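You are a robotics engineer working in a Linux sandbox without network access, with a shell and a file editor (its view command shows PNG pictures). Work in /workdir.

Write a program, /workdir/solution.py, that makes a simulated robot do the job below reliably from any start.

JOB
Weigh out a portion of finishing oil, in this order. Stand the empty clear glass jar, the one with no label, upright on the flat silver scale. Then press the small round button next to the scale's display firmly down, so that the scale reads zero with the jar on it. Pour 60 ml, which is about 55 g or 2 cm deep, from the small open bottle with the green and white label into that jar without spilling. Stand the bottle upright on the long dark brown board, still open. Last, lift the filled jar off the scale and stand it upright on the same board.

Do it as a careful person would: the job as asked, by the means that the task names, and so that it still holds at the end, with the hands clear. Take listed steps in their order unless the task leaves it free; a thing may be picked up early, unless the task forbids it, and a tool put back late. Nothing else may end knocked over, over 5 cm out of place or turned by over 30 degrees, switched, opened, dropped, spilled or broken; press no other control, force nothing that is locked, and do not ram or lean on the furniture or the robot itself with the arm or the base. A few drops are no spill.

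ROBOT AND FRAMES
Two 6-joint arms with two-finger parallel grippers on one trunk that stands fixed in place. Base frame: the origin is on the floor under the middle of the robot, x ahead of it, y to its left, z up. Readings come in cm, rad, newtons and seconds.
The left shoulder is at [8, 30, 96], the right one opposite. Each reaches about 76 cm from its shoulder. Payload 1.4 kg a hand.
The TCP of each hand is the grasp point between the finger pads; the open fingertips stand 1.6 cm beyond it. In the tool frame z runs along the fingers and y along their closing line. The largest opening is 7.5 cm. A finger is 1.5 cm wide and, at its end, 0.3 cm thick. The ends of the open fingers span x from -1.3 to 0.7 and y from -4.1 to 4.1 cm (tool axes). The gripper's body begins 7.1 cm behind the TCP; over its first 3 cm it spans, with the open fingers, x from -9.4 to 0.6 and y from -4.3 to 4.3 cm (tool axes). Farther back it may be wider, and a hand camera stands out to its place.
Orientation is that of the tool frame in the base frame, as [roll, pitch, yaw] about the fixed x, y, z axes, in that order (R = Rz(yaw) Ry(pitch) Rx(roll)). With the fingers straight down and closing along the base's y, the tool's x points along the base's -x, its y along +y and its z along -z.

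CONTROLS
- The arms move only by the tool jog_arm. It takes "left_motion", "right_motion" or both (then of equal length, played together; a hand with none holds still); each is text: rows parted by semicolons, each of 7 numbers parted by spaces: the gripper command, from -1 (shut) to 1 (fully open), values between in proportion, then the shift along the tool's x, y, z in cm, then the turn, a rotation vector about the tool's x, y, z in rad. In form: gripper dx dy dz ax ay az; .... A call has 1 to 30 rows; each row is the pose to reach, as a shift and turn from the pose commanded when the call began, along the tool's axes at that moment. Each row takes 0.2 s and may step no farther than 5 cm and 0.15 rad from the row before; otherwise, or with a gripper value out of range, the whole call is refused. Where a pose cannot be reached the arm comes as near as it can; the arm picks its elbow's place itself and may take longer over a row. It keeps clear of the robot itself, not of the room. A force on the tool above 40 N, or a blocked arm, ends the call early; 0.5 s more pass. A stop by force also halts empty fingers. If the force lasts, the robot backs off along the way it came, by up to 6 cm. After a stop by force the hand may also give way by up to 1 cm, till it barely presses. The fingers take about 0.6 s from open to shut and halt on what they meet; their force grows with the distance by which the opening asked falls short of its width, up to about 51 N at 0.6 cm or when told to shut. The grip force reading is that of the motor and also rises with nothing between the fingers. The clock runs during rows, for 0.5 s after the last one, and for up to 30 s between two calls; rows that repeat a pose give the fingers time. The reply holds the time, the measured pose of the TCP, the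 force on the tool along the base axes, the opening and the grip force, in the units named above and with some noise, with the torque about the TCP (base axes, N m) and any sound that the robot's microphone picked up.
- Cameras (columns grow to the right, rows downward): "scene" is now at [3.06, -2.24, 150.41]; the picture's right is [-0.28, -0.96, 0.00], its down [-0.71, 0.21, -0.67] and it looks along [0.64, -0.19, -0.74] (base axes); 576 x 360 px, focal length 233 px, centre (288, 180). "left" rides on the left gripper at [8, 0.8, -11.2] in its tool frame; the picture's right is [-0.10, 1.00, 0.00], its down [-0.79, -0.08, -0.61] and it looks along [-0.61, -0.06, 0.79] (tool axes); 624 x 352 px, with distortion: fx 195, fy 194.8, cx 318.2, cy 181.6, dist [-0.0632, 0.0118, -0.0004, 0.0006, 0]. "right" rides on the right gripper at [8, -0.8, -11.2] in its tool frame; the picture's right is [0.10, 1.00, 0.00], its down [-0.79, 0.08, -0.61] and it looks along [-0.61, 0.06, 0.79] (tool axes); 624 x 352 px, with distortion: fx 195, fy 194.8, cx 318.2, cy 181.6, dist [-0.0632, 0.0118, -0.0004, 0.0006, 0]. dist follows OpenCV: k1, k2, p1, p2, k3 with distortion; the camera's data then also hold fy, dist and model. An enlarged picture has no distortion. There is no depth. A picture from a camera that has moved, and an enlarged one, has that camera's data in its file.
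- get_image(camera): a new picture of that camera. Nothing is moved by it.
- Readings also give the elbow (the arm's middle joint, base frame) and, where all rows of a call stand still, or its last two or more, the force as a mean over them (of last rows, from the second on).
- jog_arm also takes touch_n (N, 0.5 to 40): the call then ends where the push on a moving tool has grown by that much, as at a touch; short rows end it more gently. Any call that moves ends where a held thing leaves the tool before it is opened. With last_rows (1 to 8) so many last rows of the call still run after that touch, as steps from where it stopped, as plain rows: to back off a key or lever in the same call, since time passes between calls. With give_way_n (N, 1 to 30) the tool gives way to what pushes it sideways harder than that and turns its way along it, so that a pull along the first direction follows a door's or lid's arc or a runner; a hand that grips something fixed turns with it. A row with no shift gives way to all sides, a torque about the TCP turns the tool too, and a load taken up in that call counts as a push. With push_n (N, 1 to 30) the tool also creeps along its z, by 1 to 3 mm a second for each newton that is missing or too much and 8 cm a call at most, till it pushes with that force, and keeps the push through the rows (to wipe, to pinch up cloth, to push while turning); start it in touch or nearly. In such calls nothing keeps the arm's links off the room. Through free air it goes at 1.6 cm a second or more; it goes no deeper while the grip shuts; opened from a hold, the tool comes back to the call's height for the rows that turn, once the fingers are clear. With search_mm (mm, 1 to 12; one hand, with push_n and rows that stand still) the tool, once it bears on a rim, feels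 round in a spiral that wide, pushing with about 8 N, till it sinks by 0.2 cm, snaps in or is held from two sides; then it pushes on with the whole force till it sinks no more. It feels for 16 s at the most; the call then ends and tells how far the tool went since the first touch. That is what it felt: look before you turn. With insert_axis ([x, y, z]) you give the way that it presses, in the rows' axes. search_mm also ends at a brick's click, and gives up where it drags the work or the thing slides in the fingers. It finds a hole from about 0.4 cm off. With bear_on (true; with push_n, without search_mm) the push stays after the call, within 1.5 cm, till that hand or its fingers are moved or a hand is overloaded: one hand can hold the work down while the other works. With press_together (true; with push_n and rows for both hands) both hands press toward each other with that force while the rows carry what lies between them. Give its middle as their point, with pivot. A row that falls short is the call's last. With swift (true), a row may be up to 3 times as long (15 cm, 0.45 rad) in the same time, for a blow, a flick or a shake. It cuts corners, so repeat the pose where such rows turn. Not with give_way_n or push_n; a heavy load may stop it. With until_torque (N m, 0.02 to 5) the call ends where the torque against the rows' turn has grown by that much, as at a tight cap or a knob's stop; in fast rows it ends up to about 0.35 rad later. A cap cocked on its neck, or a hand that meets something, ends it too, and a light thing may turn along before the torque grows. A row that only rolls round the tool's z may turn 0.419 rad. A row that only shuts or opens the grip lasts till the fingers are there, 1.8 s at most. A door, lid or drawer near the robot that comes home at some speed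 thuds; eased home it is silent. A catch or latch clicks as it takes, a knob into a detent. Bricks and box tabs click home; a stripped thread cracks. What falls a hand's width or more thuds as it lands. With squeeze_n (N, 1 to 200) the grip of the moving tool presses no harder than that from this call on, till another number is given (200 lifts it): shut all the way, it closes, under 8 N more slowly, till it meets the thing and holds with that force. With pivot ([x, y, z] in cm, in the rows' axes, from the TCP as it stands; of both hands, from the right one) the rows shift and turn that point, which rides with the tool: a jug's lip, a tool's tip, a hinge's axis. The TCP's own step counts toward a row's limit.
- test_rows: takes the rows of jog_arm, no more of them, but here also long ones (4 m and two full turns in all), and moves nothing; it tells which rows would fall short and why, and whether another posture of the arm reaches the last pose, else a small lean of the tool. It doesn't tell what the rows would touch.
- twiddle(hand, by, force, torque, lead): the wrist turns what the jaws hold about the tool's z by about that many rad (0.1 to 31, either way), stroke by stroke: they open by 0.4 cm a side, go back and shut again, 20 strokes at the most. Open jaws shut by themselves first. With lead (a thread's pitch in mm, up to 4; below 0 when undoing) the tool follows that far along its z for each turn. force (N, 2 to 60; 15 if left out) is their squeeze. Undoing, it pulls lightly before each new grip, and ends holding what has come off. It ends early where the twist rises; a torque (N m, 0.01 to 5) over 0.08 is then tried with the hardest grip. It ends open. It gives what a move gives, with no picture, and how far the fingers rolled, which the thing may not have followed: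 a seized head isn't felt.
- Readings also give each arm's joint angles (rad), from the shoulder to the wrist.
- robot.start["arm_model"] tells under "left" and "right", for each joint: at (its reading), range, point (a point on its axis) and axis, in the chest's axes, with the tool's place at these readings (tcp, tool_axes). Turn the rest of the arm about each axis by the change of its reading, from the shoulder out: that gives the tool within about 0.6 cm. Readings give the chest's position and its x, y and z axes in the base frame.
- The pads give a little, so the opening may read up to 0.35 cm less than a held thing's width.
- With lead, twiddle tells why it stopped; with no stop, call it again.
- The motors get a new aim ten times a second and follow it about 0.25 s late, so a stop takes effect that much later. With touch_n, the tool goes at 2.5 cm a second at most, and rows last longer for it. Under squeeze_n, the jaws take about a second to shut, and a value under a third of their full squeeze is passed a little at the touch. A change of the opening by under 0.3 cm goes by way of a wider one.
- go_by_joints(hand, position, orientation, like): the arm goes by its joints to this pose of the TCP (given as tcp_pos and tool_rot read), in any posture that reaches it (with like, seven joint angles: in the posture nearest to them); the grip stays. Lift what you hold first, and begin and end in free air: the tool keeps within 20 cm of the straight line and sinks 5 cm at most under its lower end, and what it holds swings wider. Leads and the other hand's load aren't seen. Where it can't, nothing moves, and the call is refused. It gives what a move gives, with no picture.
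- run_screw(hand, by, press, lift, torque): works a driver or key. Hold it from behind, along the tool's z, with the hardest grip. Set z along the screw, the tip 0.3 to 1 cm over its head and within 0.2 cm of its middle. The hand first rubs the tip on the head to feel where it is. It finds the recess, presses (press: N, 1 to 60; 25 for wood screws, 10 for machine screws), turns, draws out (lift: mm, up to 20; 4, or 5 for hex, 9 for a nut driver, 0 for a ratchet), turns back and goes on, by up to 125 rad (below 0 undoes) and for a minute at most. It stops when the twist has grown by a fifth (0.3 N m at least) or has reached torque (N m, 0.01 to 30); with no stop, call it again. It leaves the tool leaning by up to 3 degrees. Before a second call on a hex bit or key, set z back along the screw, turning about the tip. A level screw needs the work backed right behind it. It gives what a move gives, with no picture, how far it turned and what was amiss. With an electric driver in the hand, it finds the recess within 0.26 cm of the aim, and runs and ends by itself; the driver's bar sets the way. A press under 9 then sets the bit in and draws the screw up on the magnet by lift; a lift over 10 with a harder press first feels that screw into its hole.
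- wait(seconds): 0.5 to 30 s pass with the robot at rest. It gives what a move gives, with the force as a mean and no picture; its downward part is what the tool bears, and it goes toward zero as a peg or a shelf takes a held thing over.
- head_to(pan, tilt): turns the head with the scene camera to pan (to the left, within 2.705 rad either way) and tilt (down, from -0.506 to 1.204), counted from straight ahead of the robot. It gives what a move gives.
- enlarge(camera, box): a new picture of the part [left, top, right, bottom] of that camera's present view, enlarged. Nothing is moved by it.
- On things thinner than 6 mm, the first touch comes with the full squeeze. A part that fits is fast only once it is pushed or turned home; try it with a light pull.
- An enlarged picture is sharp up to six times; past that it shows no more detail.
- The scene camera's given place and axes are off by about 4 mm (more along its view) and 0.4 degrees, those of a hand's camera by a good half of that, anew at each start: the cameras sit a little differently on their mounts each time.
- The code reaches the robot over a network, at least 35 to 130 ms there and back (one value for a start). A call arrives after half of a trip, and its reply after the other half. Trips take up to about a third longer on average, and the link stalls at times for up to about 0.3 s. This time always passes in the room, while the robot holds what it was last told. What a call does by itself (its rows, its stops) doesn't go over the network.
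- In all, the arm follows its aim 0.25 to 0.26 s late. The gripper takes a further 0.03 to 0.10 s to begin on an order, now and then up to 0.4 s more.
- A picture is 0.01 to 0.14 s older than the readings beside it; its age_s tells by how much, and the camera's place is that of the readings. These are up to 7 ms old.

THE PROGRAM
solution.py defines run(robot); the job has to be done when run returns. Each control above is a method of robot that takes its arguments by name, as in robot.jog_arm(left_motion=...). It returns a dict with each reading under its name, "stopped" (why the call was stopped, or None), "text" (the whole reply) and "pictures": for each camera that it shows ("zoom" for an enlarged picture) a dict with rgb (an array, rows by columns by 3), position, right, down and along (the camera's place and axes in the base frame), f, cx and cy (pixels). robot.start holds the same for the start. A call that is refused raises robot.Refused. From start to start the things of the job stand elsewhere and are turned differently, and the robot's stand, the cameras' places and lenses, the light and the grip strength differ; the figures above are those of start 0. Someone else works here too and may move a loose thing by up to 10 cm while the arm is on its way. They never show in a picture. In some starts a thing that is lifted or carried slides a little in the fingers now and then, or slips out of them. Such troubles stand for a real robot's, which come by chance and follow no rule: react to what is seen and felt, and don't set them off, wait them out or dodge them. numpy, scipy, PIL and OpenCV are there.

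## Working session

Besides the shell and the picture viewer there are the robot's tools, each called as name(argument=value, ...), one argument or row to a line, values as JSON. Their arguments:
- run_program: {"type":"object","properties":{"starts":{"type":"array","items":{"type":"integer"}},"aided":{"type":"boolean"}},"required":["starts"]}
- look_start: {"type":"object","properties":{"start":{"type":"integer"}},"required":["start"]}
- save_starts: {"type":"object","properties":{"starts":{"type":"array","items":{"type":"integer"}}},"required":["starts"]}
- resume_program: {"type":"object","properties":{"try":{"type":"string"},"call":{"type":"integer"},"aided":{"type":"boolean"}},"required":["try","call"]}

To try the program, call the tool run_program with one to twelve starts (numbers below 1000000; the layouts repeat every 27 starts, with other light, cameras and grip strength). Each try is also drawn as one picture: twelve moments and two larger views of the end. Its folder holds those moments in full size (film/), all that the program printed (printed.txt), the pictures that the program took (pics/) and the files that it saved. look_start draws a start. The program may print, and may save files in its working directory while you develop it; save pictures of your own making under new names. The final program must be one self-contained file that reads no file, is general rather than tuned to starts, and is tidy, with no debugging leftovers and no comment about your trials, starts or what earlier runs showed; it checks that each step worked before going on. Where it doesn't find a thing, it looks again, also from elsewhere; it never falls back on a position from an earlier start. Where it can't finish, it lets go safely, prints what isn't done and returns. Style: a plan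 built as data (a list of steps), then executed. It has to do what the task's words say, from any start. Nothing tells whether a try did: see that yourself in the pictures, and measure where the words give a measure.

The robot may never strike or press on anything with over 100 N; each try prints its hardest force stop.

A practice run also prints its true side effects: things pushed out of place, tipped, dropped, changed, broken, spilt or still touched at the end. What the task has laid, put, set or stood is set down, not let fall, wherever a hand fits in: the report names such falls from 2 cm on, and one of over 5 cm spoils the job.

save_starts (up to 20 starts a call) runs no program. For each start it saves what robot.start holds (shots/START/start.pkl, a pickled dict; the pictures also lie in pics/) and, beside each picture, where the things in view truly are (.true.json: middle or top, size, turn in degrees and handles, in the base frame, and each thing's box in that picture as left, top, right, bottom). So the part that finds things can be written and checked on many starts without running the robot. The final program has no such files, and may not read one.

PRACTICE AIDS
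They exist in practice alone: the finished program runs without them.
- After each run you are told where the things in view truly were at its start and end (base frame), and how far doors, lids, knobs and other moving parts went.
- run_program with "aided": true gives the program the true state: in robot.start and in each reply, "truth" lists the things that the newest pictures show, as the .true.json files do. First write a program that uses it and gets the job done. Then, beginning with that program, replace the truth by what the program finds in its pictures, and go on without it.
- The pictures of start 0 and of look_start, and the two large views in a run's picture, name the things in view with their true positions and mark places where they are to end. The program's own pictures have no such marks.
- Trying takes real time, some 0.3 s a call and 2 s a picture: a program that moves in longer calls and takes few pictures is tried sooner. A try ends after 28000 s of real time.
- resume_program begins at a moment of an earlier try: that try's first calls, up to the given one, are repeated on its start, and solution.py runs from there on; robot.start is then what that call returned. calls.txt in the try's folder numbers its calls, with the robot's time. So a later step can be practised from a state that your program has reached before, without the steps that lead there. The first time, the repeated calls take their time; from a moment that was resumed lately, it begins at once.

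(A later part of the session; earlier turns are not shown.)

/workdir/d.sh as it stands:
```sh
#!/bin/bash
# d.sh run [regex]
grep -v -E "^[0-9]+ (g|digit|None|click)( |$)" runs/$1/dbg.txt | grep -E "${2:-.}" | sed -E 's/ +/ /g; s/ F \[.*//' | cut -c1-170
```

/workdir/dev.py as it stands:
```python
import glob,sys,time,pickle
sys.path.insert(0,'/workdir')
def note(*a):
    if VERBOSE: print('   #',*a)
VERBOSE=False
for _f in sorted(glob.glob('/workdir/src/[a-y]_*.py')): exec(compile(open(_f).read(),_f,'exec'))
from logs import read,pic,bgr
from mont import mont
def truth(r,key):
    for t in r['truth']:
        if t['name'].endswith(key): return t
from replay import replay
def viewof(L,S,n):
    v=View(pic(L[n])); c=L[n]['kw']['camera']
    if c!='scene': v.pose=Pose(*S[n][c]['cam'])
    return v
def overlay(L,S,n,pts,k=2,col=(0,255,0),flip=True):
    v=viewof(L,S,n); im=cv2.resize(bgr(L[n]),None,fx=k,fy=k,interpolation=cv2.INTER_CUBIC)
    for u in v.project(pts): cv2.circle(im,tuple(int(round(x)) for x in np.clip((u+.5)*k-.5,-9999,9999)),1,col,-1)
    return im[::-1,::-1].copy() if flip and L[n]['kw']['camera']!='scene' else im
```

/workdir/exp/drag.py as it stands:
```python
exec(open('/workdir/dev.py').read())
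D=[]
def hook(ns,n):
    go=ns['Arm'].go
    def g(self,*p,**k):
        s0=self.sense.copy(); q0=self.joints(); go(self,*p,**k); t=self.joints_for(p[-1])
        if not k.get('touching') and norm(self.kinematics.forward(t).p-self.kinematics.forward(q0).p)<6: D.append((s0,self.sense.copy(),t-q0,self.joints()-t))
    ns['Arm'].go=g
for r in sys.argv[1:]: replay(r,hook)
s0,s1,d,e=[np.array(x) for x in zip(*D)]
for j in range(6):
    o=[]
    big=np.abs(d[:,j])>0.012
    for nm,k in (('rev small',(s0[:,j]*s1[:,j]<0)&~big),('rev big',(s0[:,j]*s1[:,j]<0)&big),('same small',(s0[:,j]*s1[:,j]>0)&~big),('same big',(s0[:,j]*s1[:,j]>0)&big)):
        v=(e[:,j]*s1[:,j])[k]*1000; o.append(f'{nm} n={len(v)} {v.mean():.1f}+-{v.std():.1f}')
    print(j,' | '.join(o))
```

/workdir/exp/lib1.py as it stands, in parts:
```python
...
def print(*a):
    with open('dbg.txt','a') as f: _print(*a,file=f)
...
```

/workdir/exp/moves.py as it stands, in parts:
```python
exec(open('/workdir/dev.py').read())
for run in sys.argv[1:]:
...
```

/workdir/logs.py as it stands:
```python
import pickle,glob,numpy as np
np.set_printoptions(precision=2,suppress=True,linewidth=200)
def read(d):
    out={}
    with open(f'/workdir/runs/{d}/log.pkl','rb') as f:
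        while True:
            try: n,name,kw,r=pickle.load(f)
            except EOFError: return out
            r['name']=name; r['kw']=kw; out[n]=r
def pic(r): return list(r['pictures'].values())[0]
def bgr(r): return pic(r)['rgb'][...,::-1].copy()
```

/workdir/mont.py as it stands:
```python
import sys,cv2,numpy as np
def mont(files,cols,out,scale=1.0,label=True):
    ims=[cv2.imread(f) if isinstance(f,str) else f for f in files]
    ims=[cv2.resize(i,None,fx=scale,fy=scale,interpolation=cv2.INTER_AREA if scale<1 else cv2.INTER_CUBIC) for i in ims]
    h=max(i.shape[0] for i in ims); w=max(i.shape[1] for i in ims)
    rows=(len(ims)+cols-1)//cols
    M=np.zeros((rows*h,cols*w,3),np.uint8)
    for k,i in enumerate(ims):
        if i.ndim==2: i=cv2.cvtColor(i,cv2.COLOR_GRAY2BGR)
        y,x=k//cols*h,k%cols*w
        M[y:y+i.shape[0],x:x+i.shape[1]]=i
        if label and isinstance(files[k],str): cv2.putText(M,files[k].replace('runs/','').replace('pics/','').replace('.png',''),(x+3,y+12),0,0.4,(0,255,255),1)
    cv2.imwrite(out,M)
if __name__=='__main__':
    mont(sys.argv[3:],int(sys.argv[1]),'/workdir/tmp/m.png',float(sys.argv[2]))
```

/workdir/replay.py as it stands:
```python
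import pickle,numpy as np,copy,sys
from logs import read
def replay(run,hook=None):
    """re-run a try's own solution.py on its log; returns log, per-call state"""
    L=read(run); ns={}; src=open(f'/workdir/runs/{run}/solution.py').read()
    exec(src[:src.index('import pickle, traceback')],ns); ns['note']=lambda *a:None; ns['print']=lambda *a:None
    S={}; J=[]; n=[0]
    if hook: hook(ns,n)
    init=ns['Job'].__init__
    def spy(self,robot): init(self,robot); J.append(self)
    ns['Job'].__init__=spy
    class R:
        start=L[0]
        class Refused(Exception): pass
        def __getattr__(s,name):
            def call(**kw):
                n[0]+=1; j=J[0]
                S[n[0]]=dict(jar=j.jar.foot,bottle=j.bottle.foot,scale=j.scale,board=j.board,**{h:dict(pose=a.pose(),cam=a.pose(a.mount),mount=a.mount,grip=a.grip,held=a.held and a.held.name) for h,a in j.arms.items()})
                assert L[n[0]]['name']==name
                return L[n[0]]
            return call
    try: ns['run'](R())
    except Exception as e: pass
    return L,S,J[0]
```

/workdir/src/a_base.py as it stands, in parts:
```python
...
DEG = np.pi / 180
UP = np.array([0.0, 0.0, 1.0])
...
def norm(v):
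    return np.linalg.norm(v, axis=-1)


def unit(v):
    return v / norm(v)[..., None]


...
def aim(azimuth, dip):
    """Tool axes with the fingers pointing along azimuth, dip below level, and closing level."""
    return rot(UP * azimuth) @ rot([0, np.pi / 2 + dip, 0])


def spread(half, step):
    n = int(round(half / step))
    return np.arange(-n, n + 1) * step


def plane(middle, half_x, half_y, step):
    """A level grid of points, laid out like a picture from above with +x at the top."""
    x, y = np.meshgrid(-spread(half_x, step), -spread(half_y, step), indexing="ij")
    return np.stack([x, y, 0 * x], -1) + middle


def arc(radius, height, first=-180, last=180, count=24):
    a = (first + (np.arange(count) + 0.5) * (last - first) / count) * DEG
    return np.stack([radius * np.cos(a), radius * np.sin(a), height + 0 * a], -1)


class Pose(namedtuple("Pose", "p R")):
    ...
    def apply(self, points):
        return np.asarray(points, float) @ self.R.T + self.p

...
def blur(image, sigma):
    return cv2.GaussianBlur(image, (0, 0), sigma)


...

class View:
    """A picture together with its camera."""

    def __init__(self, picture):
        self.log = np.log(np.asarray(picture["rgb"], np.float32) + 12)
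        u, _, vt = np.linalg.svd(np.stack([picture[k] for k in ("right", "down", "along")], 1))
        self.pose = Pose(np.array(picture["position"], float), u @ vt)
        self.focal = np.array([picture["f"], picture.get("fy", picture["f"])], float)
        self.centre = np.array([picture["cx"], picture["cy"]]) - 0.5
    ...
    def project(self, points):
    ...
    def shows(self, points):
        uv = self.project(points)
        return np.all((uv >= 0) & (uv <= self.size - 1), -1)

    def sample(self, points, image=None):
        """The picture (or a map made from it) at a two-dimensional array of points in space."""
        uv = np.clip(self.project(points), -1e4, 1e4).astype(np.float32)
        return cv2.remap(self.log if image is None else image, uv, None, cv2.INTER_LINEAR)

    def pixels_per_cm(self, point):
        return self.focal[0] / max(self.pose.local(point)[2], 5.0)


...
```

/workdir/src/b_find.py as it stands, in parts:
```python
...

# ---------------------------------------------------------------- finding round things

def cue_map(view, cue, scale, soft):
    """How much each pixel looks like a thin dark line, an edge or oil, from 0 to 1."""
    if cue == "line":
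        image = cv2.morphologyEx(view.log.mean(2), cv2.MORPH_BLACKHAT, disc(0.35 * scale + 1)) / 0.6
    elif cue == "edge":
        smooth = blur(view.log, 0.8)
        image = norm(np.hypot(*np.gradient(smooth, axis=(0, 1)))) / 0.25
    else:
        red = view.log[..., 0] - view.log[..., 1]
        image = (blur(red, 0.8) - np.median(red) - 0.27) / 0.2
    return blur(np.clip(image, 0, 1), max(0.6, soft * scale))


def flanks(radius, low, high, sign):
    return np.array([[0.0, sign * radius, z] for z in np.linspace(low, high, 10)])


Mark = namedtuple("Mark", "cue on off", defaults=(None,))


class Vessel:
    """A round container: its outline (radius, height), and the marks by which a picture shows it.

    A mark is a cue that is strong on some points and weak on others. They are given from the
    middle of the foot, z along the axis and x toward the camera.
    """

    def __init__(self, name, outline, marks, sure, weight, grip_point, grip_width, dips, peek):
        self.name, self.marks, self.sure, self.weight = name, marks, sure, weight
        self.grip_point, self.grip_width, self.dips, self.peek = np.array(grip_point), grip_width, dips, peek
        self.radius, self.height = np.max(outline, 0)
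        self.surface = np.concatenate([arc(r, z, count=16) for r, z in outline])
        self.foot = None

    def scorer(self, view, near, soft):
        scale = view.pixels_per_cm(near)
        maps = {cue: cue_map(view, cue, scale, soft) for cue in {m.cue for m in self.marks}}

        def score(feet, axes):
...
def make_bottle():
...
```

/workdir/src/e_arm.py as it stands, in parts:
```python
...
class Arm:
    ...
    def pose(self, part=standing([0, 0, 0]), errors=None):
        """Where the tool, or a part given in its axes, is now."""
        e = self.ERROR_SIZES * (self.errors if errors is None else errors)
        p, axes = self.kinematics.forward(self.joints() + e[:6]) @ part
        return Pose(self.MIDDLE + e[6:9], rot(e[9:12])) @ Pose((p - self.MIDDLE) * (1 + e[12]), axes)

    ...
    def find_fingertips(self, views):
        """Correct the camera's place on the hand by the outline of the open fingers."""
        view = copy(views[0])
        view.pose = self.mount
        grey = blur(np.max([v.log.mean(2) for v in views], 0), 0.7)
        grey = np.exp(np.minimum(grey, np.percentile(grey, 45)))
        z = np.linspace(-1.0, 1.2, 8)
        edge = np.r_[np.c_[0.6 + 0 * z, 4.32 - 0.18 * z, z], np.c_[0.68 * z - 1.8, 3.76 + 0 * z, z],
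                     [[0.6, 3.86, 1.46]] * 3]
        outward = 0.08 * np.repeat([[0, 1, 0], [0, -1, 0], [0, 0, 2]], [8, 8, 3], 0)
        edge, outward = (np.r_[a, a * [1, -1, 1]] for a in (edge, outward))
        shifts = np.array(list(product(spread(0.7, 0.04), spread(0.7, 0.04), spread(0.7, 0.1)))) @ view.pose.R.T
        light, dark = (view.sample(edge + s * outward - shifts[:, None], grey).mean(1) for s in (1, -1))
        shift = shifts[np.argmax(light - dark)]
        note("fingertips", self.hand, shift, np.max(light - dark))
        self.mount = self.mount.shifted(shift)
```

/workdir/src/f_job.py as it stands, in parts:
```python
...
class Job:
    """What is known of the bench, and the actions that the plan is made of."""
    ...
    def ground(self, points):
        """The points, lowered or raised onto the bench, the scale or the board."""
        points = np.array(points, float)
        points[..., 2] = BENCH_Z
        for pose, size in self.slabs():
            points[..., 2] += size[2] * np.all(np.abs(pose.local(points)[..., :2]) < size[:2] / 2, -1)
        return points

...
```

View /workdir/tmp/m.png

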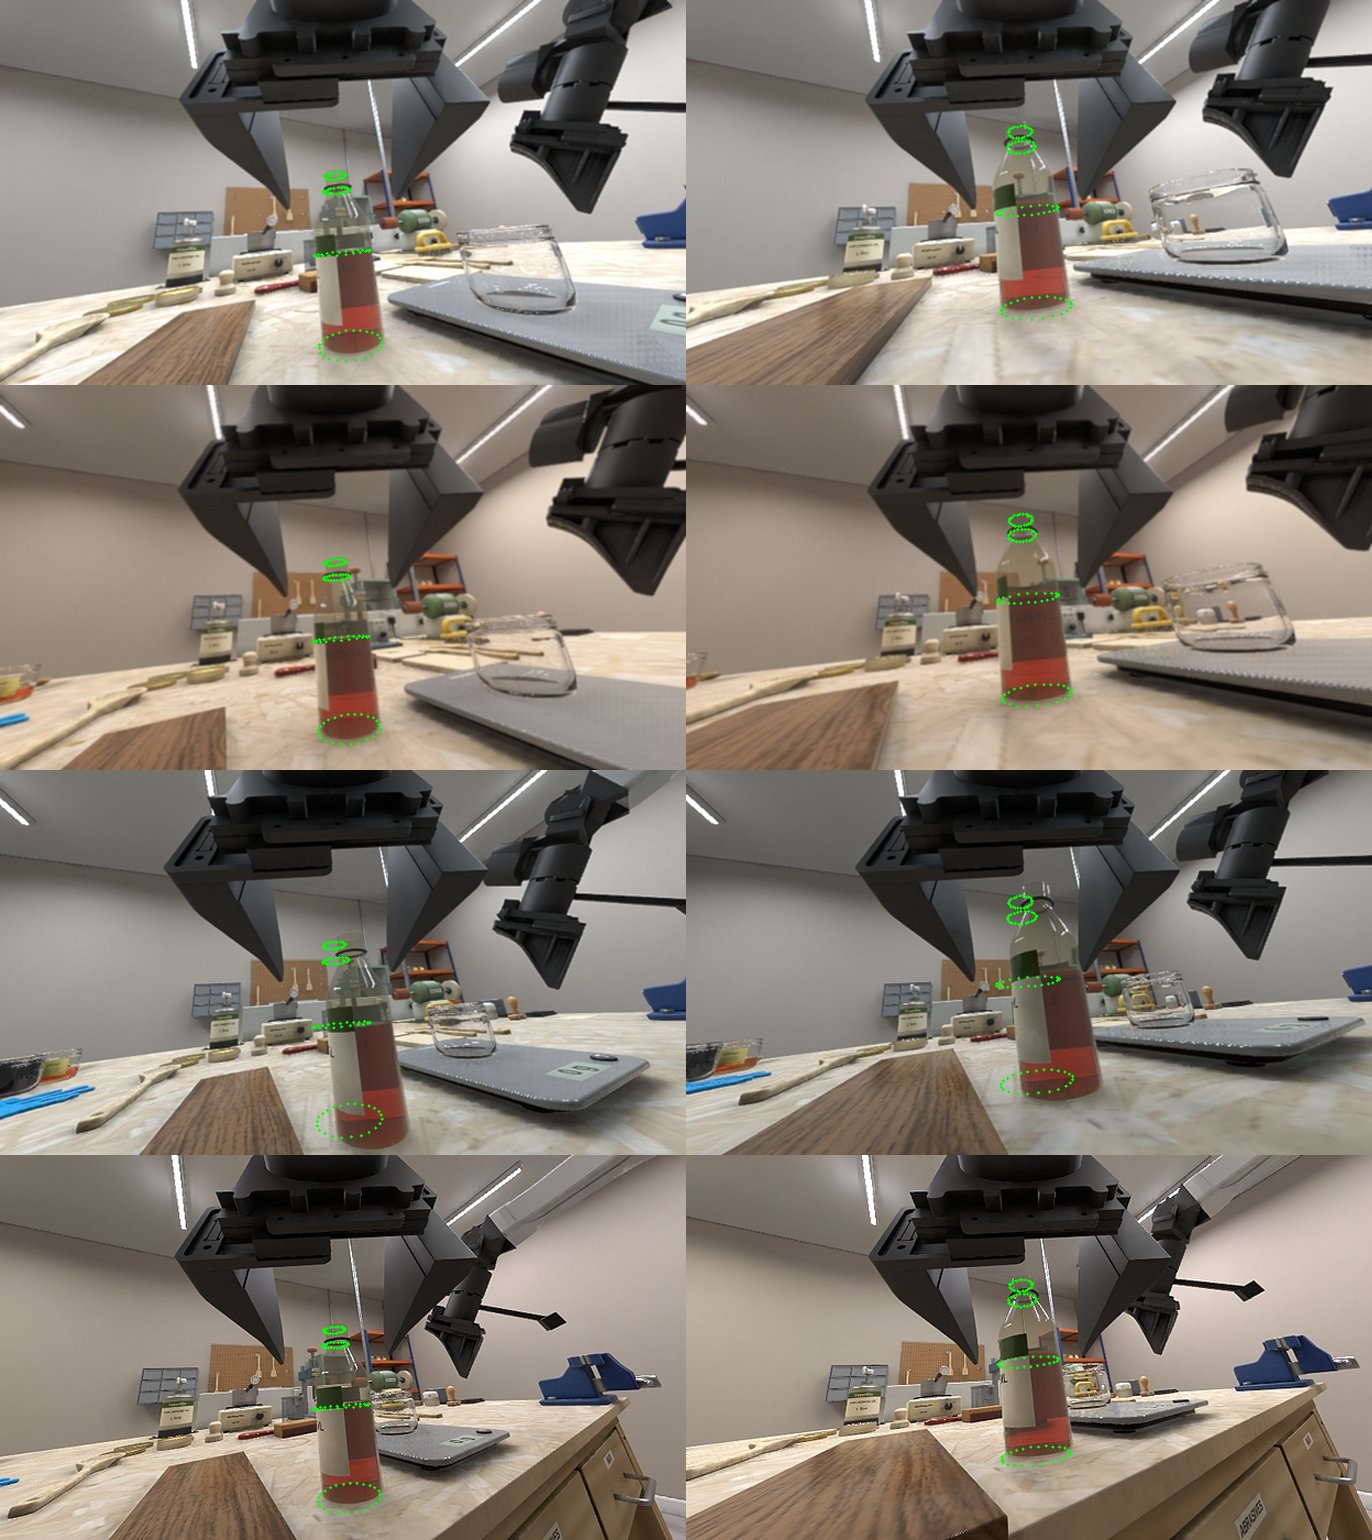

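```bash
cd /workdir && cat > /tmp/a.py <<'E'
exec(open('/workdir/dev.py').read())
ims=[];b=make_bottle()
def ringfit(v,c,reach):
    m=cue_map(v,'line',v.pixels_per_cm(c)*1.3,0.05)
    P=c+np.array(list(product(spread(reach,.03),spread(reach,.03),[0])))@v.pose.R.T
    sc=v.sample(P[:,None]+arc(1.42,0),m).mean(1) if len(P)<32000 else np.concatenate([v.sample(P[i:i+9000,None]+arc(1.42,0),m).mean(1) for i in range(0,len(P),9000)]); return v.pose.p,unit(P[sc.argmax()]-v.pose.p)
def tri(*R):
    A=sum(np.eye(3)-np.outer(d,d) for p,d in R); b=sum((np.eye(3)-np.outer(d,d))@p for p,d in R); return np.linalg.solve(A,b)
for s,n0,n1 in ((1,67,73),(2,68,74),(3,71,77),(4,85,91),(5,67,73),(6,92,98),(7,66,72),(8,66,72)):
    L,S,J=replay(f'011_start{s}'); c=S[n1]['bottle']+14.2*UP
    if s==4: c=c+[-3.3,-0.5,0]
    X=tri(ringfit(viewof(L,S,n0),c,1),ringfit(viewof(L,S,n1),c,1)); print(s,X-S[n1]['bottle'])
    f=X*[1,1,0]+88*UP
    for n in (n0,n1):
        if s>4: continue
        v=viewof(L,S,n); d=unit(f+8*UP-v.pose.p); r=unit(np.cross(d,UP)); u=np.cross(r,d)
        w=copy(v); w.pose=Pose(v.pose.p,np.c_[r,-u,d]); w.focal=np.full(2,norm(f+8*UP-v.pose.p)*36); w.size=np.array([330,700]); w.centre=w.size/2
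        rays=(np.stack(np.meshgrid(*map(np.arange,w.size)),-1)-w.centre)/w.focal
        im=(np.exp(v.sample(w.pose.apply(30*np.insert(rays,2,1,-1))))-12).clip(0,255).astype(np.uint8)[...,::-1].copy()
        for p in w.project(f+np.r_[arc(1.42,X[2]-88),arc(2.8,0),arc(2.8,2),arc(2.8,7.65),arc(1.2,15.8)]): cv2.circle(im,tuple(int(round(x)) for x in p),1,(0,255,0),-1)
        ims.append(im)
mont(ims[::2]+ims[1::2],4,'tmp/m.png',1)
E
python3 /tmp/a.py
```

```text
1 [-0.29  0.19 14.36]
2 [-0.09 -0.03 14.18]
3 [-0.23 -0.01 14.23]
4 [-2.52 -0.44 14.04]
5 [-0.2   0.1  14.13]
6 [-0.41 -0.05 14.31]
7 [-0.32 -0.13 14.11]
8 [-0.13  0.05 13.98]
```

View /workdir/tmp/m.png

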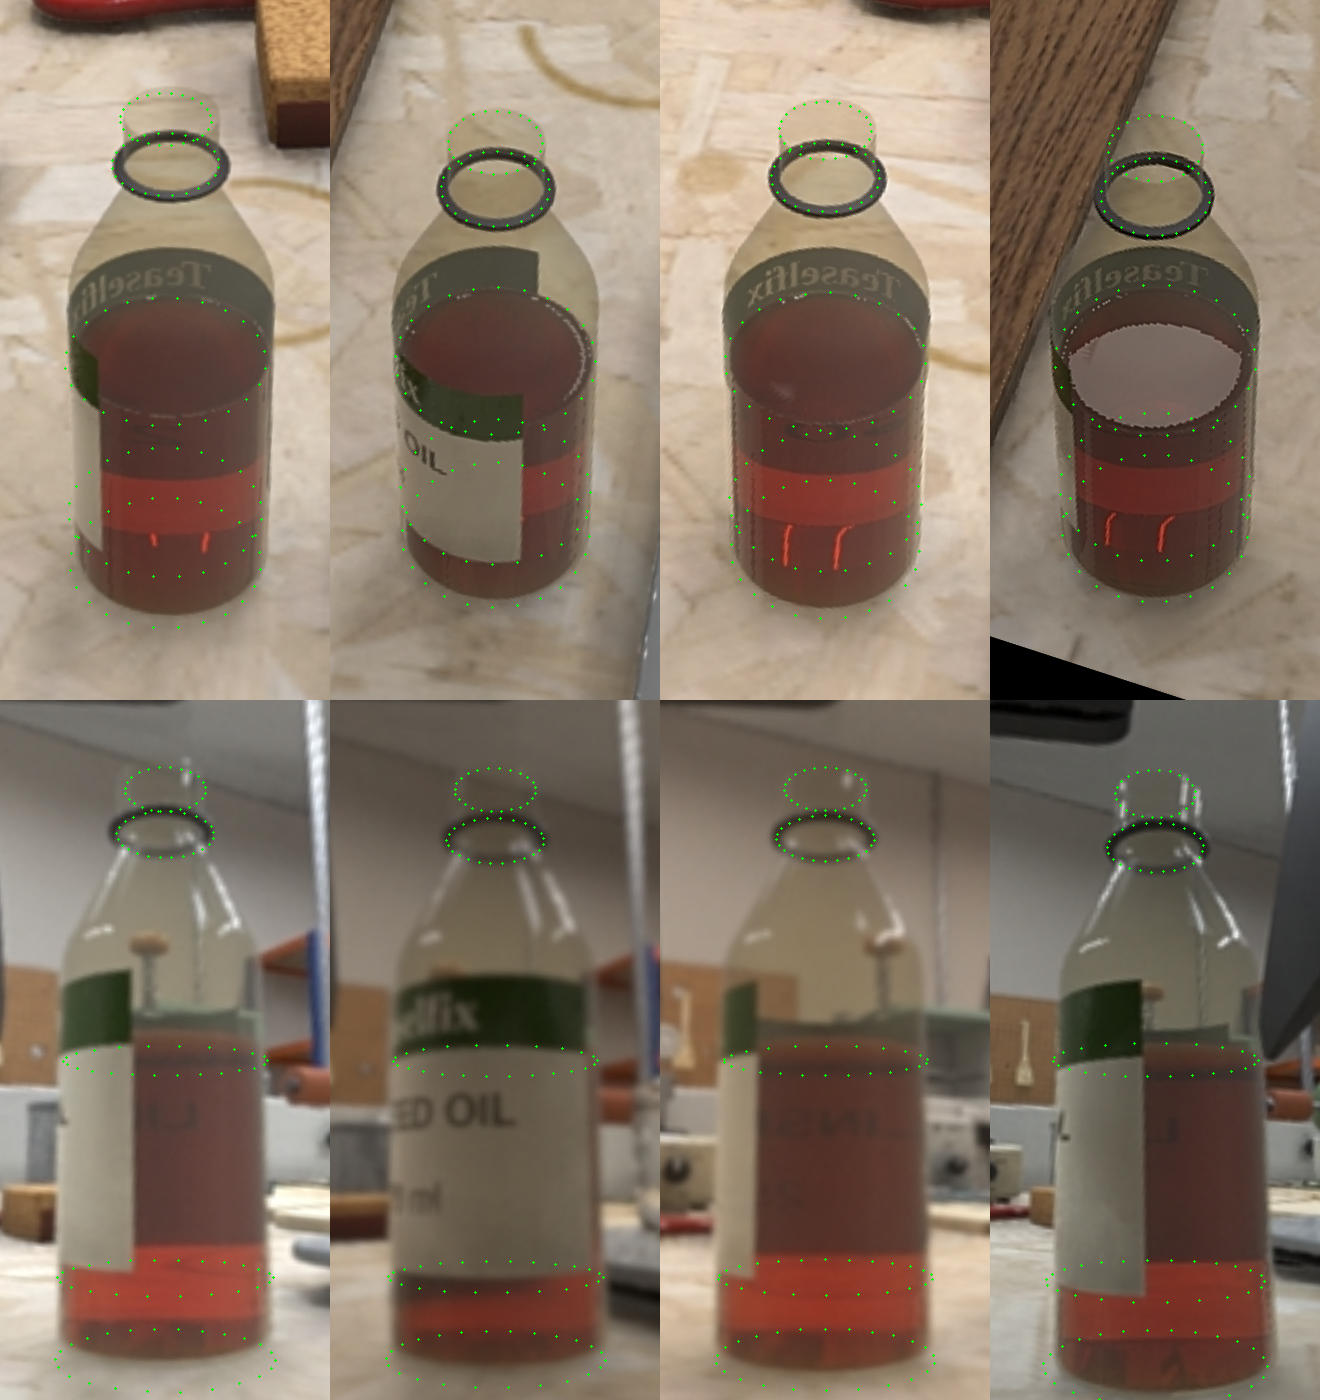

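```bash
cd /workdir && cat >> dev.py <<'E'
def upright(v,c,size,ppc):
    d=unit(c-v.pose.p); r=unit(np.cross(d,UP)); u=np.cross(r,d)
    w=copy(v); w.distortion=None; w.pose=Pose(v.pose.p,np.c_[r,-u,d]); w.focal=np.full(2,norm(c-v.pose.p)*ppc); w.size=np.array(size); w.centre=w.size/2
    rays=(np.stack(np.meshgrid(*map(np.arange,w.size)),-1)-w.centre)/w.focal
    return w,(np.exp(v.sample(w.pose.apply(30*np.insert(rays,2,1,-1))))-12).clip(0,255).astype(np.uint8)[...,::-1].copy()
def dots(im,w,P,col=(0,255,0)):
    for p in w.project(P): cv2.circle(im,tuple(int(round(x)) for x in np.clip(p,-9999,9999)),1,col,-1)
    return im
E
cat > /tmp/a.py <<'E'
exec(open('/workdir/dev.py').read())
ims=[]
for run,ns in (('011_start1',(31,34,107,110)),('011_start6',(133,136)),('011_start7',(107,110)),('010_start0',(218,221,28,239))):
    L,S,J=replay(run)
    for n in ns:
        f=S[n]['jar']; w,im=upright(viewof(L,S,n),f+3.2*UP,(390,400),38)
        ims.append(dots(im,w,f+np.r_[arc(3.3,6.3),arc(3.5,0.5,count=16)]))
mont(ims,4,'tmp/m.png',1)
E
python3 /tmp/a.py
```

```text
(no output)
```

View /workdir/tmp/m.png

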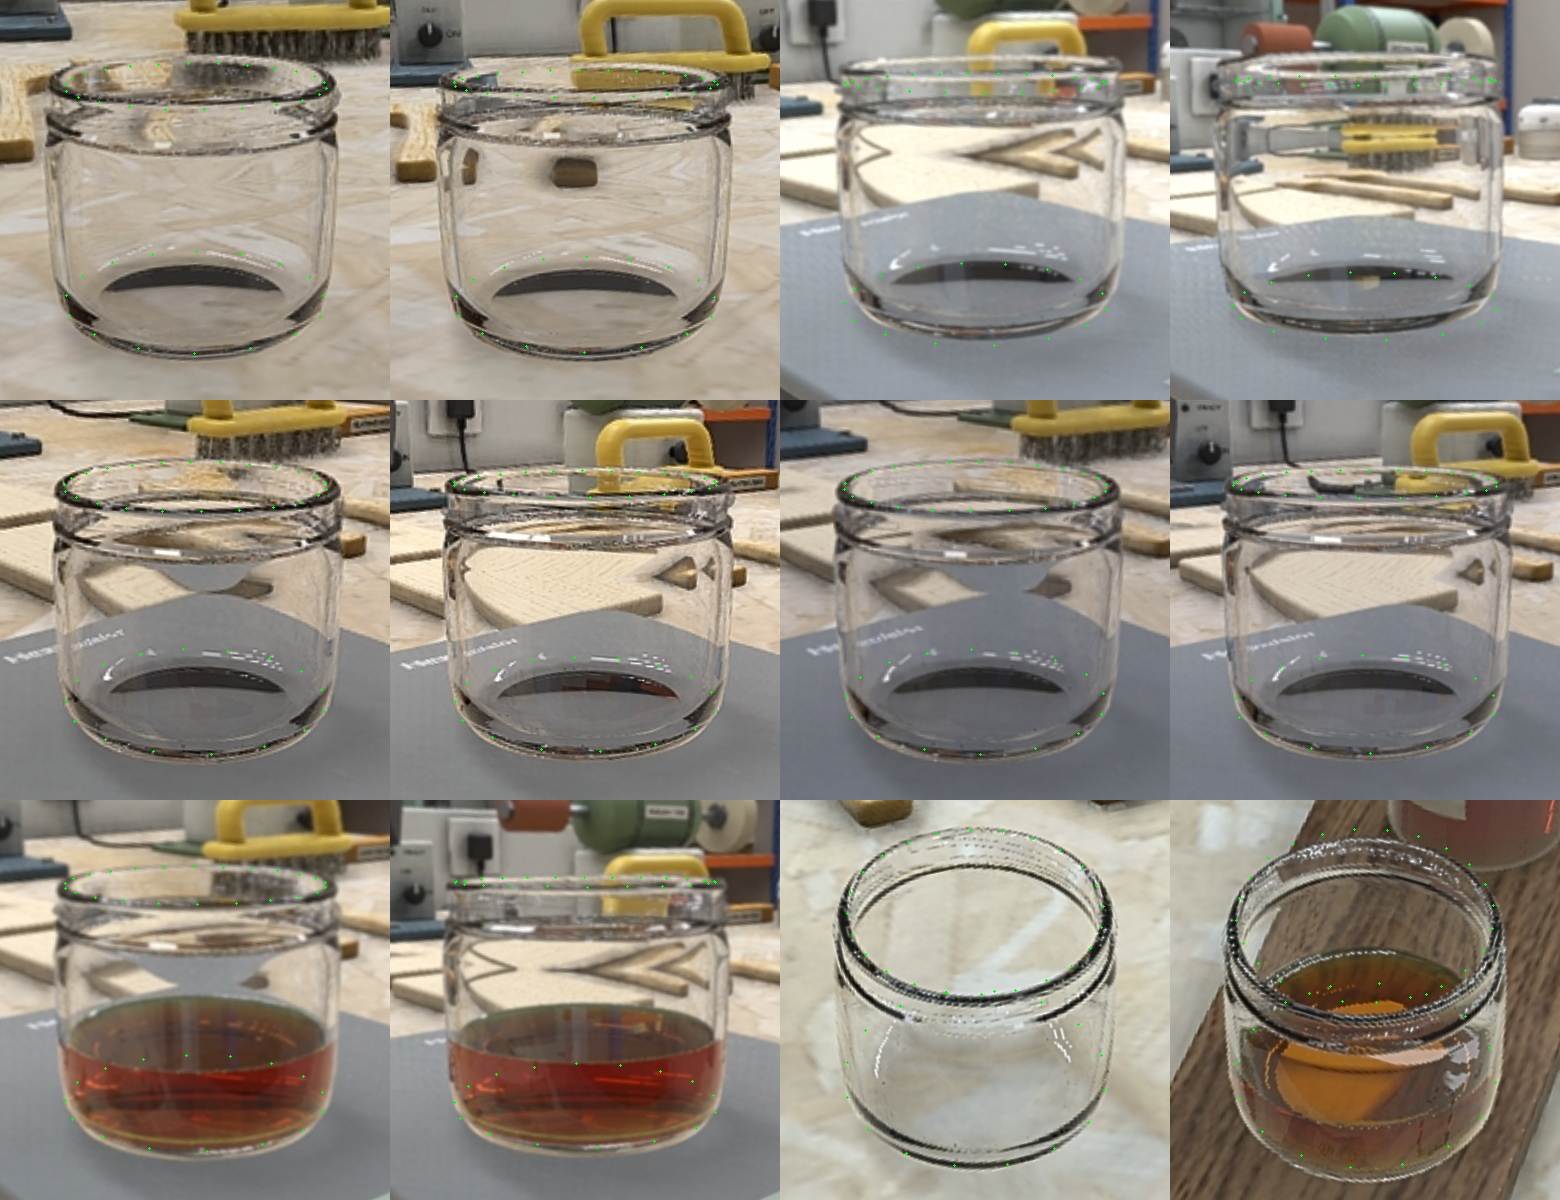

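```bash
cd /workdir && cat > exp/mkset.py <<'E'
exec(open('/workdir/dev.py').read())
import os
os.makedirs('tmp/set',exist_ok=True)
for run in sys.argv[1:]:
    out=[]
    def hook(ns,n):
        se=ns['Vessel'].search
        def s(self,view,*a,**k):
            r=se(self,view,*a,**k); d=dict(view.__dict__); d['pose']=tuple(view.pose); d['log']=d['log'].astype(np.float16); out.append([n[0],self.name,d,r,self.foot]); return r
        ns['Vessel'].search=s
    L,S,J=replay(run,hook)
    for o in out:
        t=next(truth(L[m],o[1]) for m in range(o[0],-1,-1) if truth(L[m],o[1])); o.append(np.array(t['centre'])-UP*t['size'][2]/2); o.append(L[o[0]]['kw']['camera'])
    off=np.median([o[3]-o[5] for o in out if o[1]=='jar' and o[6]=='scene' and o[3] is not None],0)
    pickle.dump((tuple(J.scale),tuple(J.board),[dict(n=o[0],name=o[1],view=o[2],prior=o[4],true=o[5]+off,cam=o[6]) for o in out]),open(f'tmp/set/{run}.pkl','wb'))
E
python3 exp/mkset.py 009_start0 010_start0 011_start{1,2,3,4,5,6,7,8}
python3 - <<'E'
p='/workdir/src/b_find.py'; s=open(p).read()
a=s.index("# ---------------------------------------------------------------- finding round things")
s=s[:a]+'''# ---------------------------------------------------------------- finding round things

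def flank(radius, low, high):
    return np.array([[0.0, radius, z] for z in np.linspace(low, high, 8)])


def cue_strength(image, pixels, cue, gap):
    """How much each row of pixels runs along a dark line, along an edge or over oil, from 0 to 1."""
    on = pick(image, pixels)
    if cue == "oil":
        value = (on[..., 0] - on[..., 1] - 0.35) / 0.2
    else:
        across = gap * unit(np.gradient(pixels, axis=1)[..., ::-1] * [1, -1] + 1e-6)
        one, other = pick(image, pixels + across), pick(image, pixels - across)
        if cue == "line":
            value = (np.minimum(one[..., 1], other[..., 1]) - on[..., 1]) / 0.3
        else:
            value = norm(one - other) / 0.6
    return np.clip(value, 0, 1).mean(1)


class Vessel:
    """A round container. Its parts are given from the middle of its foot, z along the axis.

    outline: pairs of radius and height.
    marks: the cues by which a picture shows it, each on a curve, with x toward the camera.
    grips: how far past the axis, how high and how steeply (degrees) to hold it, the best first.
    """

    def __init__(self, name, outline, marks, sure, weight, grips, grip_width):
        self.name, self.marks, self.sure, self.weight, self.grip_width = name, marks, sure, weight, grip_width
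        self.grips = [Pose(np.array([deep, 0, high]), aim(0, dip * DEG)) for deep, high, dip in grips]
        self.radius, self.height = np.max(outline, 0)
        self.surface = np.concatenate([arc(r, z, count=16) for r, z in outline])
        self.foot = None

    def scores(self, view, feet, soft=0.05):
        """How well the picture shows the vessel upright at each of these places, from 0 to 1."""
        scale = view.pixels_per_cm(feet.mean(0))
        image, totals = blur(view.log, max(0.6, soft * scale)), []
        for some in np.array_split(feet, len(feet) // 4000 + 1):
            side = unit(np.cross(UP, view.pose.p - some))
            frames = np.stack([np.cross(side, UP), side, UP + 0 * side], 1)
            values = [cue_strength(image, view.project(some[:, None] + curve @ frames), cue, (0.2 + soft) * scale)
                      for cue, curve in self.marks]
            totals.append(np.exp(np.mean(np.log(np.array(values) + 0.01), 0)))
        return np.concatenate(totals)

    def search(self, view, feet):
        """Where the upright vessel's foot is, near one of the given places; None if it is not there."""
        feet = feet[view.shows(feet + UP) & view.shows(feet + UP * self.height * 0.8)]
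        if not len(feet):
            return None
        rough = self.scores(view, feet, soft=0.12)
        best, place = 0.0, None
        for _ in range(5):
            peak = feet[rough.argmax()]
            rough[norm(feet - peak) < 0.7] = 0
            close = plane(peak, 0.44, 0.44, 0.04).reshape(-1, 3)
            fine = self.scores(view, close)
            if fine.max() > best:
                best, place = fine.max(), close[fine.argmax()]
        note("search", self.name, place, best)
        return place if best > self.sure else None

    def mirror_axis(self, view):
        """The sideways shift from the known place to the line about which the vessel looks symmetric."""
        cell = 0.04
        side = unit(np.cross(UP, self.foot - view.pose.p))
        across, up = np.meshgrid(spread(self.radius + 1.2, cell), np.arange(0, self.height, cell))
        front = blur(view.sample(self.foot + across[..., None] * side + up[..., None] * UP), 1.5)
        slope = np.clip(np.gradient(front, axis=1), -0.03, 0.03)
        shifts = spread(1.0, cell)
        windows = [slope[:, i:i + slope.shape[1] - len(shifts) + 1] for i in range(len(shifts))]
        alike = [-np.sum(w * w[:, ::-1]) / (np.sum(w * w) + 1e-6) for w in windows]
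        note("mirror", self.name, shifts[np.argmax(alike)], max(alike))
        return shifts[np.argmax(alike)] * side


BOTTLE_RING = arc(1.42, 14.15)


def make_jar():
    marks = [("line", arc(3.3, 6.3, -110, 0, 12)), ("line", arc(3.3, 6.3, 0, 110, 12)),
             ("line", arc(3.45, 5.3, -90, 90, 16)), ("line", arc(3.2, 5.3, 110, 250, 12)),
             ("line", arc(3.5, 0.5, -75, 75, 16))]
    outline = [(3.4, 0.0), (3.7, 1.0), (3.7, 3.0), (3.7, 4.7), (3.55, 6.4)]
    grips = [(-0.3, 5.95, dip) for dip in (35, 30, 26, 23, 20)]
    return Vessel("jar", outline, marks, sure=0.28, weight=1.35, grips=grips, grip_width=7.05)


def make_bottle():
    marks = [*(("line", part) for part in np.split(BOTTLE_RING, 3)),
             ("oil", np.r_[arc(2.5, 1.0, -70, 70, 7), arc(2.5, 1.6, -70, 70, 7)]),
             ("edge", flank(2.8, 1.5, 9.0)), ("edge", flank(-2.8, 1.5, 9.0))]
    outline = [(2.8, z) for z in (0, 2.5, 5, 7.5, 9, 10.3)]
    outline += [(2.45, 11.5), (1.9, 12.7), (1.55, 14.0), (1.2, 15.0), (1.2, 15.8)]
    grips = [(0.5, 7.9, 20), (0.5, 7.9, 27), (0.2, 8.6, 14), (-0.2, 9.3, 9)]
    return Vessel("bottle", outline, marks, sure=0.33, weight=2.0, grips=grips, grip_width=5.4)


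'''
open(p,'w').write(s)
p='/workdir/src/a_base.py'; s=open(p).read()
s=s.replace('''    def sample(self, points, image=None):
        """The picture (or a map made from it) at a two-dimensional array of points in space."""
        uv = np.clip(self.project(points), -1e4, 1e4).astype(np.float32)
        return cv2.remap(self.log if image is None else image, uv, None, cv2.INTER_LINEAR)
''','''    def sample(self, points):
        """The picture at a two-dimensional array of points in space."""
        return pick(self.log, self.project(points))
''')
s=s.replace('''class View:''','''def pick(image, pixels):
    pixels = np.clip(pixels, -1e4, 1e4).astype(np.float32)
    return cv2.remap(image, pixels, None, cv2.INTER_LINEAR, borderMode=cv2.BORDER_REPLICATE)


class View:''')
open(p,'w').write(s)
p='/workdir/src/e_arm.py'; s=open(p).read()
s=s.replace("view.sample(edge + s * outward - shifts[:, None], grey).mean(1)","pick(grey, view.project(edge + s * outward - shifts[:, None])).mean(1)")
open(p,'w').write(s)
E
cat > exp/evalset.py <<'E'
exec(open('/workdir/dev.py').read())
N=[]
def note(*a): N.append(a)
VS={'jar':make_jar(),'bottle':make_bottle()}
def load(f):
    sc,bd,D=pickle.load(open(f,'rb')); J=Job.__new__(Job); J.scale=Pose(*sc); J.board=Pose(*bd)
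    for d in D:
        v=View.__new__(View); v.__dict__.update(d['view']); v.pose=Pose(*v.pose); v.log=v.log.astype(np.float32); d['v']=v
    return J,D
if __name__=='__main__':
  for f in sorted(glob.glob('tmp/set/'+(sys.argv[1] if sys.argv[1:] else '')+'*.pkl')):
    J,D=load(f); o=[]; big=0
    for d in D:
        v=d['v']; V=VS[d['name']]; t=J.ground(d['true'])
        if v.size[0]>1000:
            big+=1
            if big>2: continue
        N.clear(); V.search(v,plane(t,.3,.3,.3)); a=N[-1][3] if N else 0
        G=J.ground(plane([58,-8,0],23,50,.3)) if v.size[0]>1000 else J.ground(plane(t,11,11,.3))
        G=G[norm(G-t)>(2 if d['cam']=='scene' else 5)]; V.search(v,G); b=N[-1][3]
        s=f"{d['name'][0]}{'S' if v.size[0]>1000 else d['cam'][0]}{a*100:.0f}/{b*100:.0f}"
        if d['cam']!='scene': V.foot=d['prior']; V.mirror_axis(v); s+=f"[{N[-1][2]:.2f} {N[-1][3]*100:.0f}]"
        o.append(s)
    print(f[8:-4],*o)
E
time python3 exp/evalset.py
```

```text
009_start0 jS43/16 bS45/19 js50/17 jr44/18[0.32 20] jr27/16[-0.04 12]
010_start0 jS41/16 bS46/19 js45/17 jr48/21[0.04 45] jr23/14[0.04 28] js35/17 bs44/20 bl49/15[-0.44 28] bl85/22[-0.32 26] bs50/21 js28/14 jl32/19[-0.04 27] jl22/18[0.00 20] js36/16
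011_start1 jS35/12 bS70/29 js45/14 jr46/14[0.12 49] jr44/22[0.04 43] js27/15 bs69/31 bl41/21[-0.24 28] bl66/16[0.08 23] bs66/24 js31/13 jl13/17[-0.16 20] jl19/21[0.16 21] js23/17
011_start2 jS44/11 bS52/19 js55/13 jr55/17[0.08 37] jr39/24[0.00 29] js56/15 bs45/19 bl51/17[-0.24 18] bl74/23[-0.08 22] bs65/20 js52/15 jl33/21[-0.08 20] jl34/21[0.24 15] js26/15
011_start3 jS44/12 bS78/24 js49/13 jr61/18[0.08 48] jr25/19[0.08 48] js39/18 bs79/25 bl59/16[-0.08 41] bl80/24[-0.08 38] bs73/23 js39/17 jl37/17[-0.04 22] jl37/21[0.68 17] js29/18
011_start4 jS42/15 bS64/32 js43/13 jr45/20[0.00 33] jr43/19[0.00 20] js40/12 jr43/22[-0.04 37] jr46/25[-0.20 21] js48/15 bs63/32 bl78/22[-0.96 8] bl82/38[0.12 3] bs72/23 js50/16 jl46/17[-0.04 29] jl41/22[0.72 14] js36/22
011_start5 jS46/12 bS66/14 js53/14 jr52/18[0.16 55] jr33/19[-0.16 44] js41/17 bs69/17 bl73/15[0.00 17] bl81/23[0.08 24] bs66/20 js43/18 js40/17 js39/17 js40/17
011_start6 jS29/11 bS57/24 js36/13 jr50/20[0.20 48] jr32/23[0.20 47] js36/13 jr54/16[0.04 51] jr31/16[0.00 48] js36/15 bs53/25 bl62/23[-0.40 17] bl80/25[-0.28 19] bs68/21 js37/15 jl62/21[-0.04 34] jl46/26[-0.04 20] js24/20
011_start7 jS48/15 bS44/15 js50/18 jr50/23[0.00 53] jr32/20[-0.08 40] js48/16 bs45/13 bl76/23[-0.36 25] bl91/23[-0.36 28] bs67/15 js42/16 jl51/16[-0.04 34] jl39/24[0.00 24] js27/20
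011_start8 jS31/13 bS69/18 js35/15 jr48/19[0.16 34] jr35/14[0.08 34] js35/15 bs74/18 bl65/12[0.04 14] bl88/22[-0.04 27] bs66/19 js36/15 jl47/19[0.04 25] jl34/25[0.40 13] js33/13 jl44/16[0.00 26] jl38/24[0.00 15] js25/18
real	0m17.805s
user	0m17.840s
sys	0m0.148s
```

```bash
cd /workdir && for s in 1 3 5 6; do echo == $s; bash d.sh 011_start$s "register|fingertips" | sed -n '1,4p;9,14p'; done; python3 exp/drag.py 010_start0 011_start{1,2,3,4,5,6,7,8}
```

```text
== 1
13 fingertips left [-0.02 0.24 0.13] 79.22
14 register 408 394 0.1 chi 3.4 [ 1.08 -0.56 0.12] [-4.87 -0.88 5.58]
16 register 281 265 0.11 chi 0.7 [-0.03 0.02 -0.08] [ 0.03 0.06 -0.05]
18 register 217 196 0.1 chi 1.5 [ 0.09 -0.06 -0.09] [ 0.08 0.21 -0.2 ]
30 register 242 228 0.13 chi 1.3 [-0.01 0.02 -0.2 ] [ 0.03 -0.01 -0.08]
54 register 337 262 0.17 chi 2.4 [-0.07 -0.08 0.17] [-0.48 -0.27 0.16]
69 register 23 7 1.72 chi 0.9 [ 0.04 0.2 -0.06] [0.19 0.01 0. ]
106 register 31 12 0.65 chi 2.5 [-0.09 0.34 -0.18] [ 0.74 -0.23 -0.08]
== 3
13 fingertips left [-0. -0. -0.13] 57.57
14 register 366 305 0.21 chi 1.9 [0.4 0.57 0.26] [-2.8 0.58 1.54]
16 register 259 196 0.25 chi 0.7 [ 0.02 0. -0.04] [-0.05 0.14 0.05]
18 register 239 194 0.23 chi 1.5 [ 0.07 -0.02 -0.12] [ 0.08 0.08 -0.28]
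30 register 202 181 0.15 chi 1.7 [-0.06 -0.12 0.08] [-0.18 -0.17 0.12]
59 register 236 192 0.15 chi 1.9 [ 0.08 -0.14 0.08] [-0.32 -0.23 0.02]
73 register 29 19 0.2 chi 1.2 [ 0.03 0.21 -0.18] [0.21 0.05 0.02]
114 register 137 108 0.23 chi 1.3 [-0.1 0.08 -0.01] [ 0.22 -0.24 -0.02]
== 5
13 fingertips left [-0.07 0.11 0.08] 84.52
14 register 404 380 0.08 chi 1.5 [ 0.52 -0.74 -0.13] [1.22 1.86 0.27]
16 register 274 259 0.08 chi 1.1 [ 0.04 -0.07 0.04] [ 0.02 -0. 0.25]
18 register 213 194 0.09 chi 1.1 [-0.04 -0.01 0.09] [ 0.11 0.18 -0.05]
30 register 258 240 0.12 chi 0.7 [-0.06 -0. -0.05] [-0.04 -0.03 -0.08]
54 register 233 187 0.19 chi 2.2 [ 0.08 -0.17 0.06] [-0.38 -0.28 0.09]
69 register 19 15 0.4 chi 1.0 [0.05 0.19 0. ] [ 0.12 -0.13 0.07]
== 6
13 fingertips left [ 0.19 -0.02 -0.11] 91.31
14 register 395 364 0.2 chi 2.4 [0.69 0.08 0.09] [-0.37 4.28 1. ]
16 register 274 249 0.17 chi 1.4 [ 0.07 0.11 -0.07] [-0. 0.28 0.08]
18 register 217 208 0.2 chi 1.7 [0.09 0.05 0.05] [ 0.04 -0.09 -0.3 ]
30 register 203 164 0.18 chi 1.4 [ 0.02 -0.09 -0.02] [-0.27 -0.02 0.07]
56 register 202 173 0.16 chi 1.1 [-0.02 -0.03 -0.02] [-0.19 -0.04 0.05]
78 register 220 167 0.22 chi 2.2 [ 0.11 -0.11 0.09] [-0.37 -0.24 0.07]
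94 register 15 5 0.9 chi 1.4 [ 0.03 0.27 -0.17] [ 0.33 -0.08 0.06]
132 register 159 140 0.2 chi 2.7 [-0.02 0.3 -0.05] [ 0.86 -0.34 -0.07]
0 rev small n=135 1.7+-1.3 | rev big n=18 -2.3+-2.7 | same small n=125 0.6+-1.5 | same big n=22 -0.1+-1.4
1 rev small n=31 3.5+-5.8 | rev big n=63 1.1+-6.7 | same small n=78 2.1+-3.1 | same big n=128 -0.8+-3.5
2 rev small n=42 0.1+-4.5 | rev big n=72 -4.5+-8.6 | same small n=56 2.1+-5.2 | same big n=130 0.1+-7.2
3 rev small n=51 2.8+-6.5 | rev big n=100 -2.7+-9.6 | same small n=46 3.5+-5.5 | same big n=103 1.7+-11.1
4 rev small n=112 1.5+-3.2 | rev big n=24 -4.4+-5.3 | same small n=123 0.8+-3.2 | same big n=41 -0.1+-4.5
5 rev small n=131 0.6+-2.5 | rev big n=13 -4.2+-4.1 | same small n=110 0.9+-2.7 | same big n=46 0.2+-3.8
```

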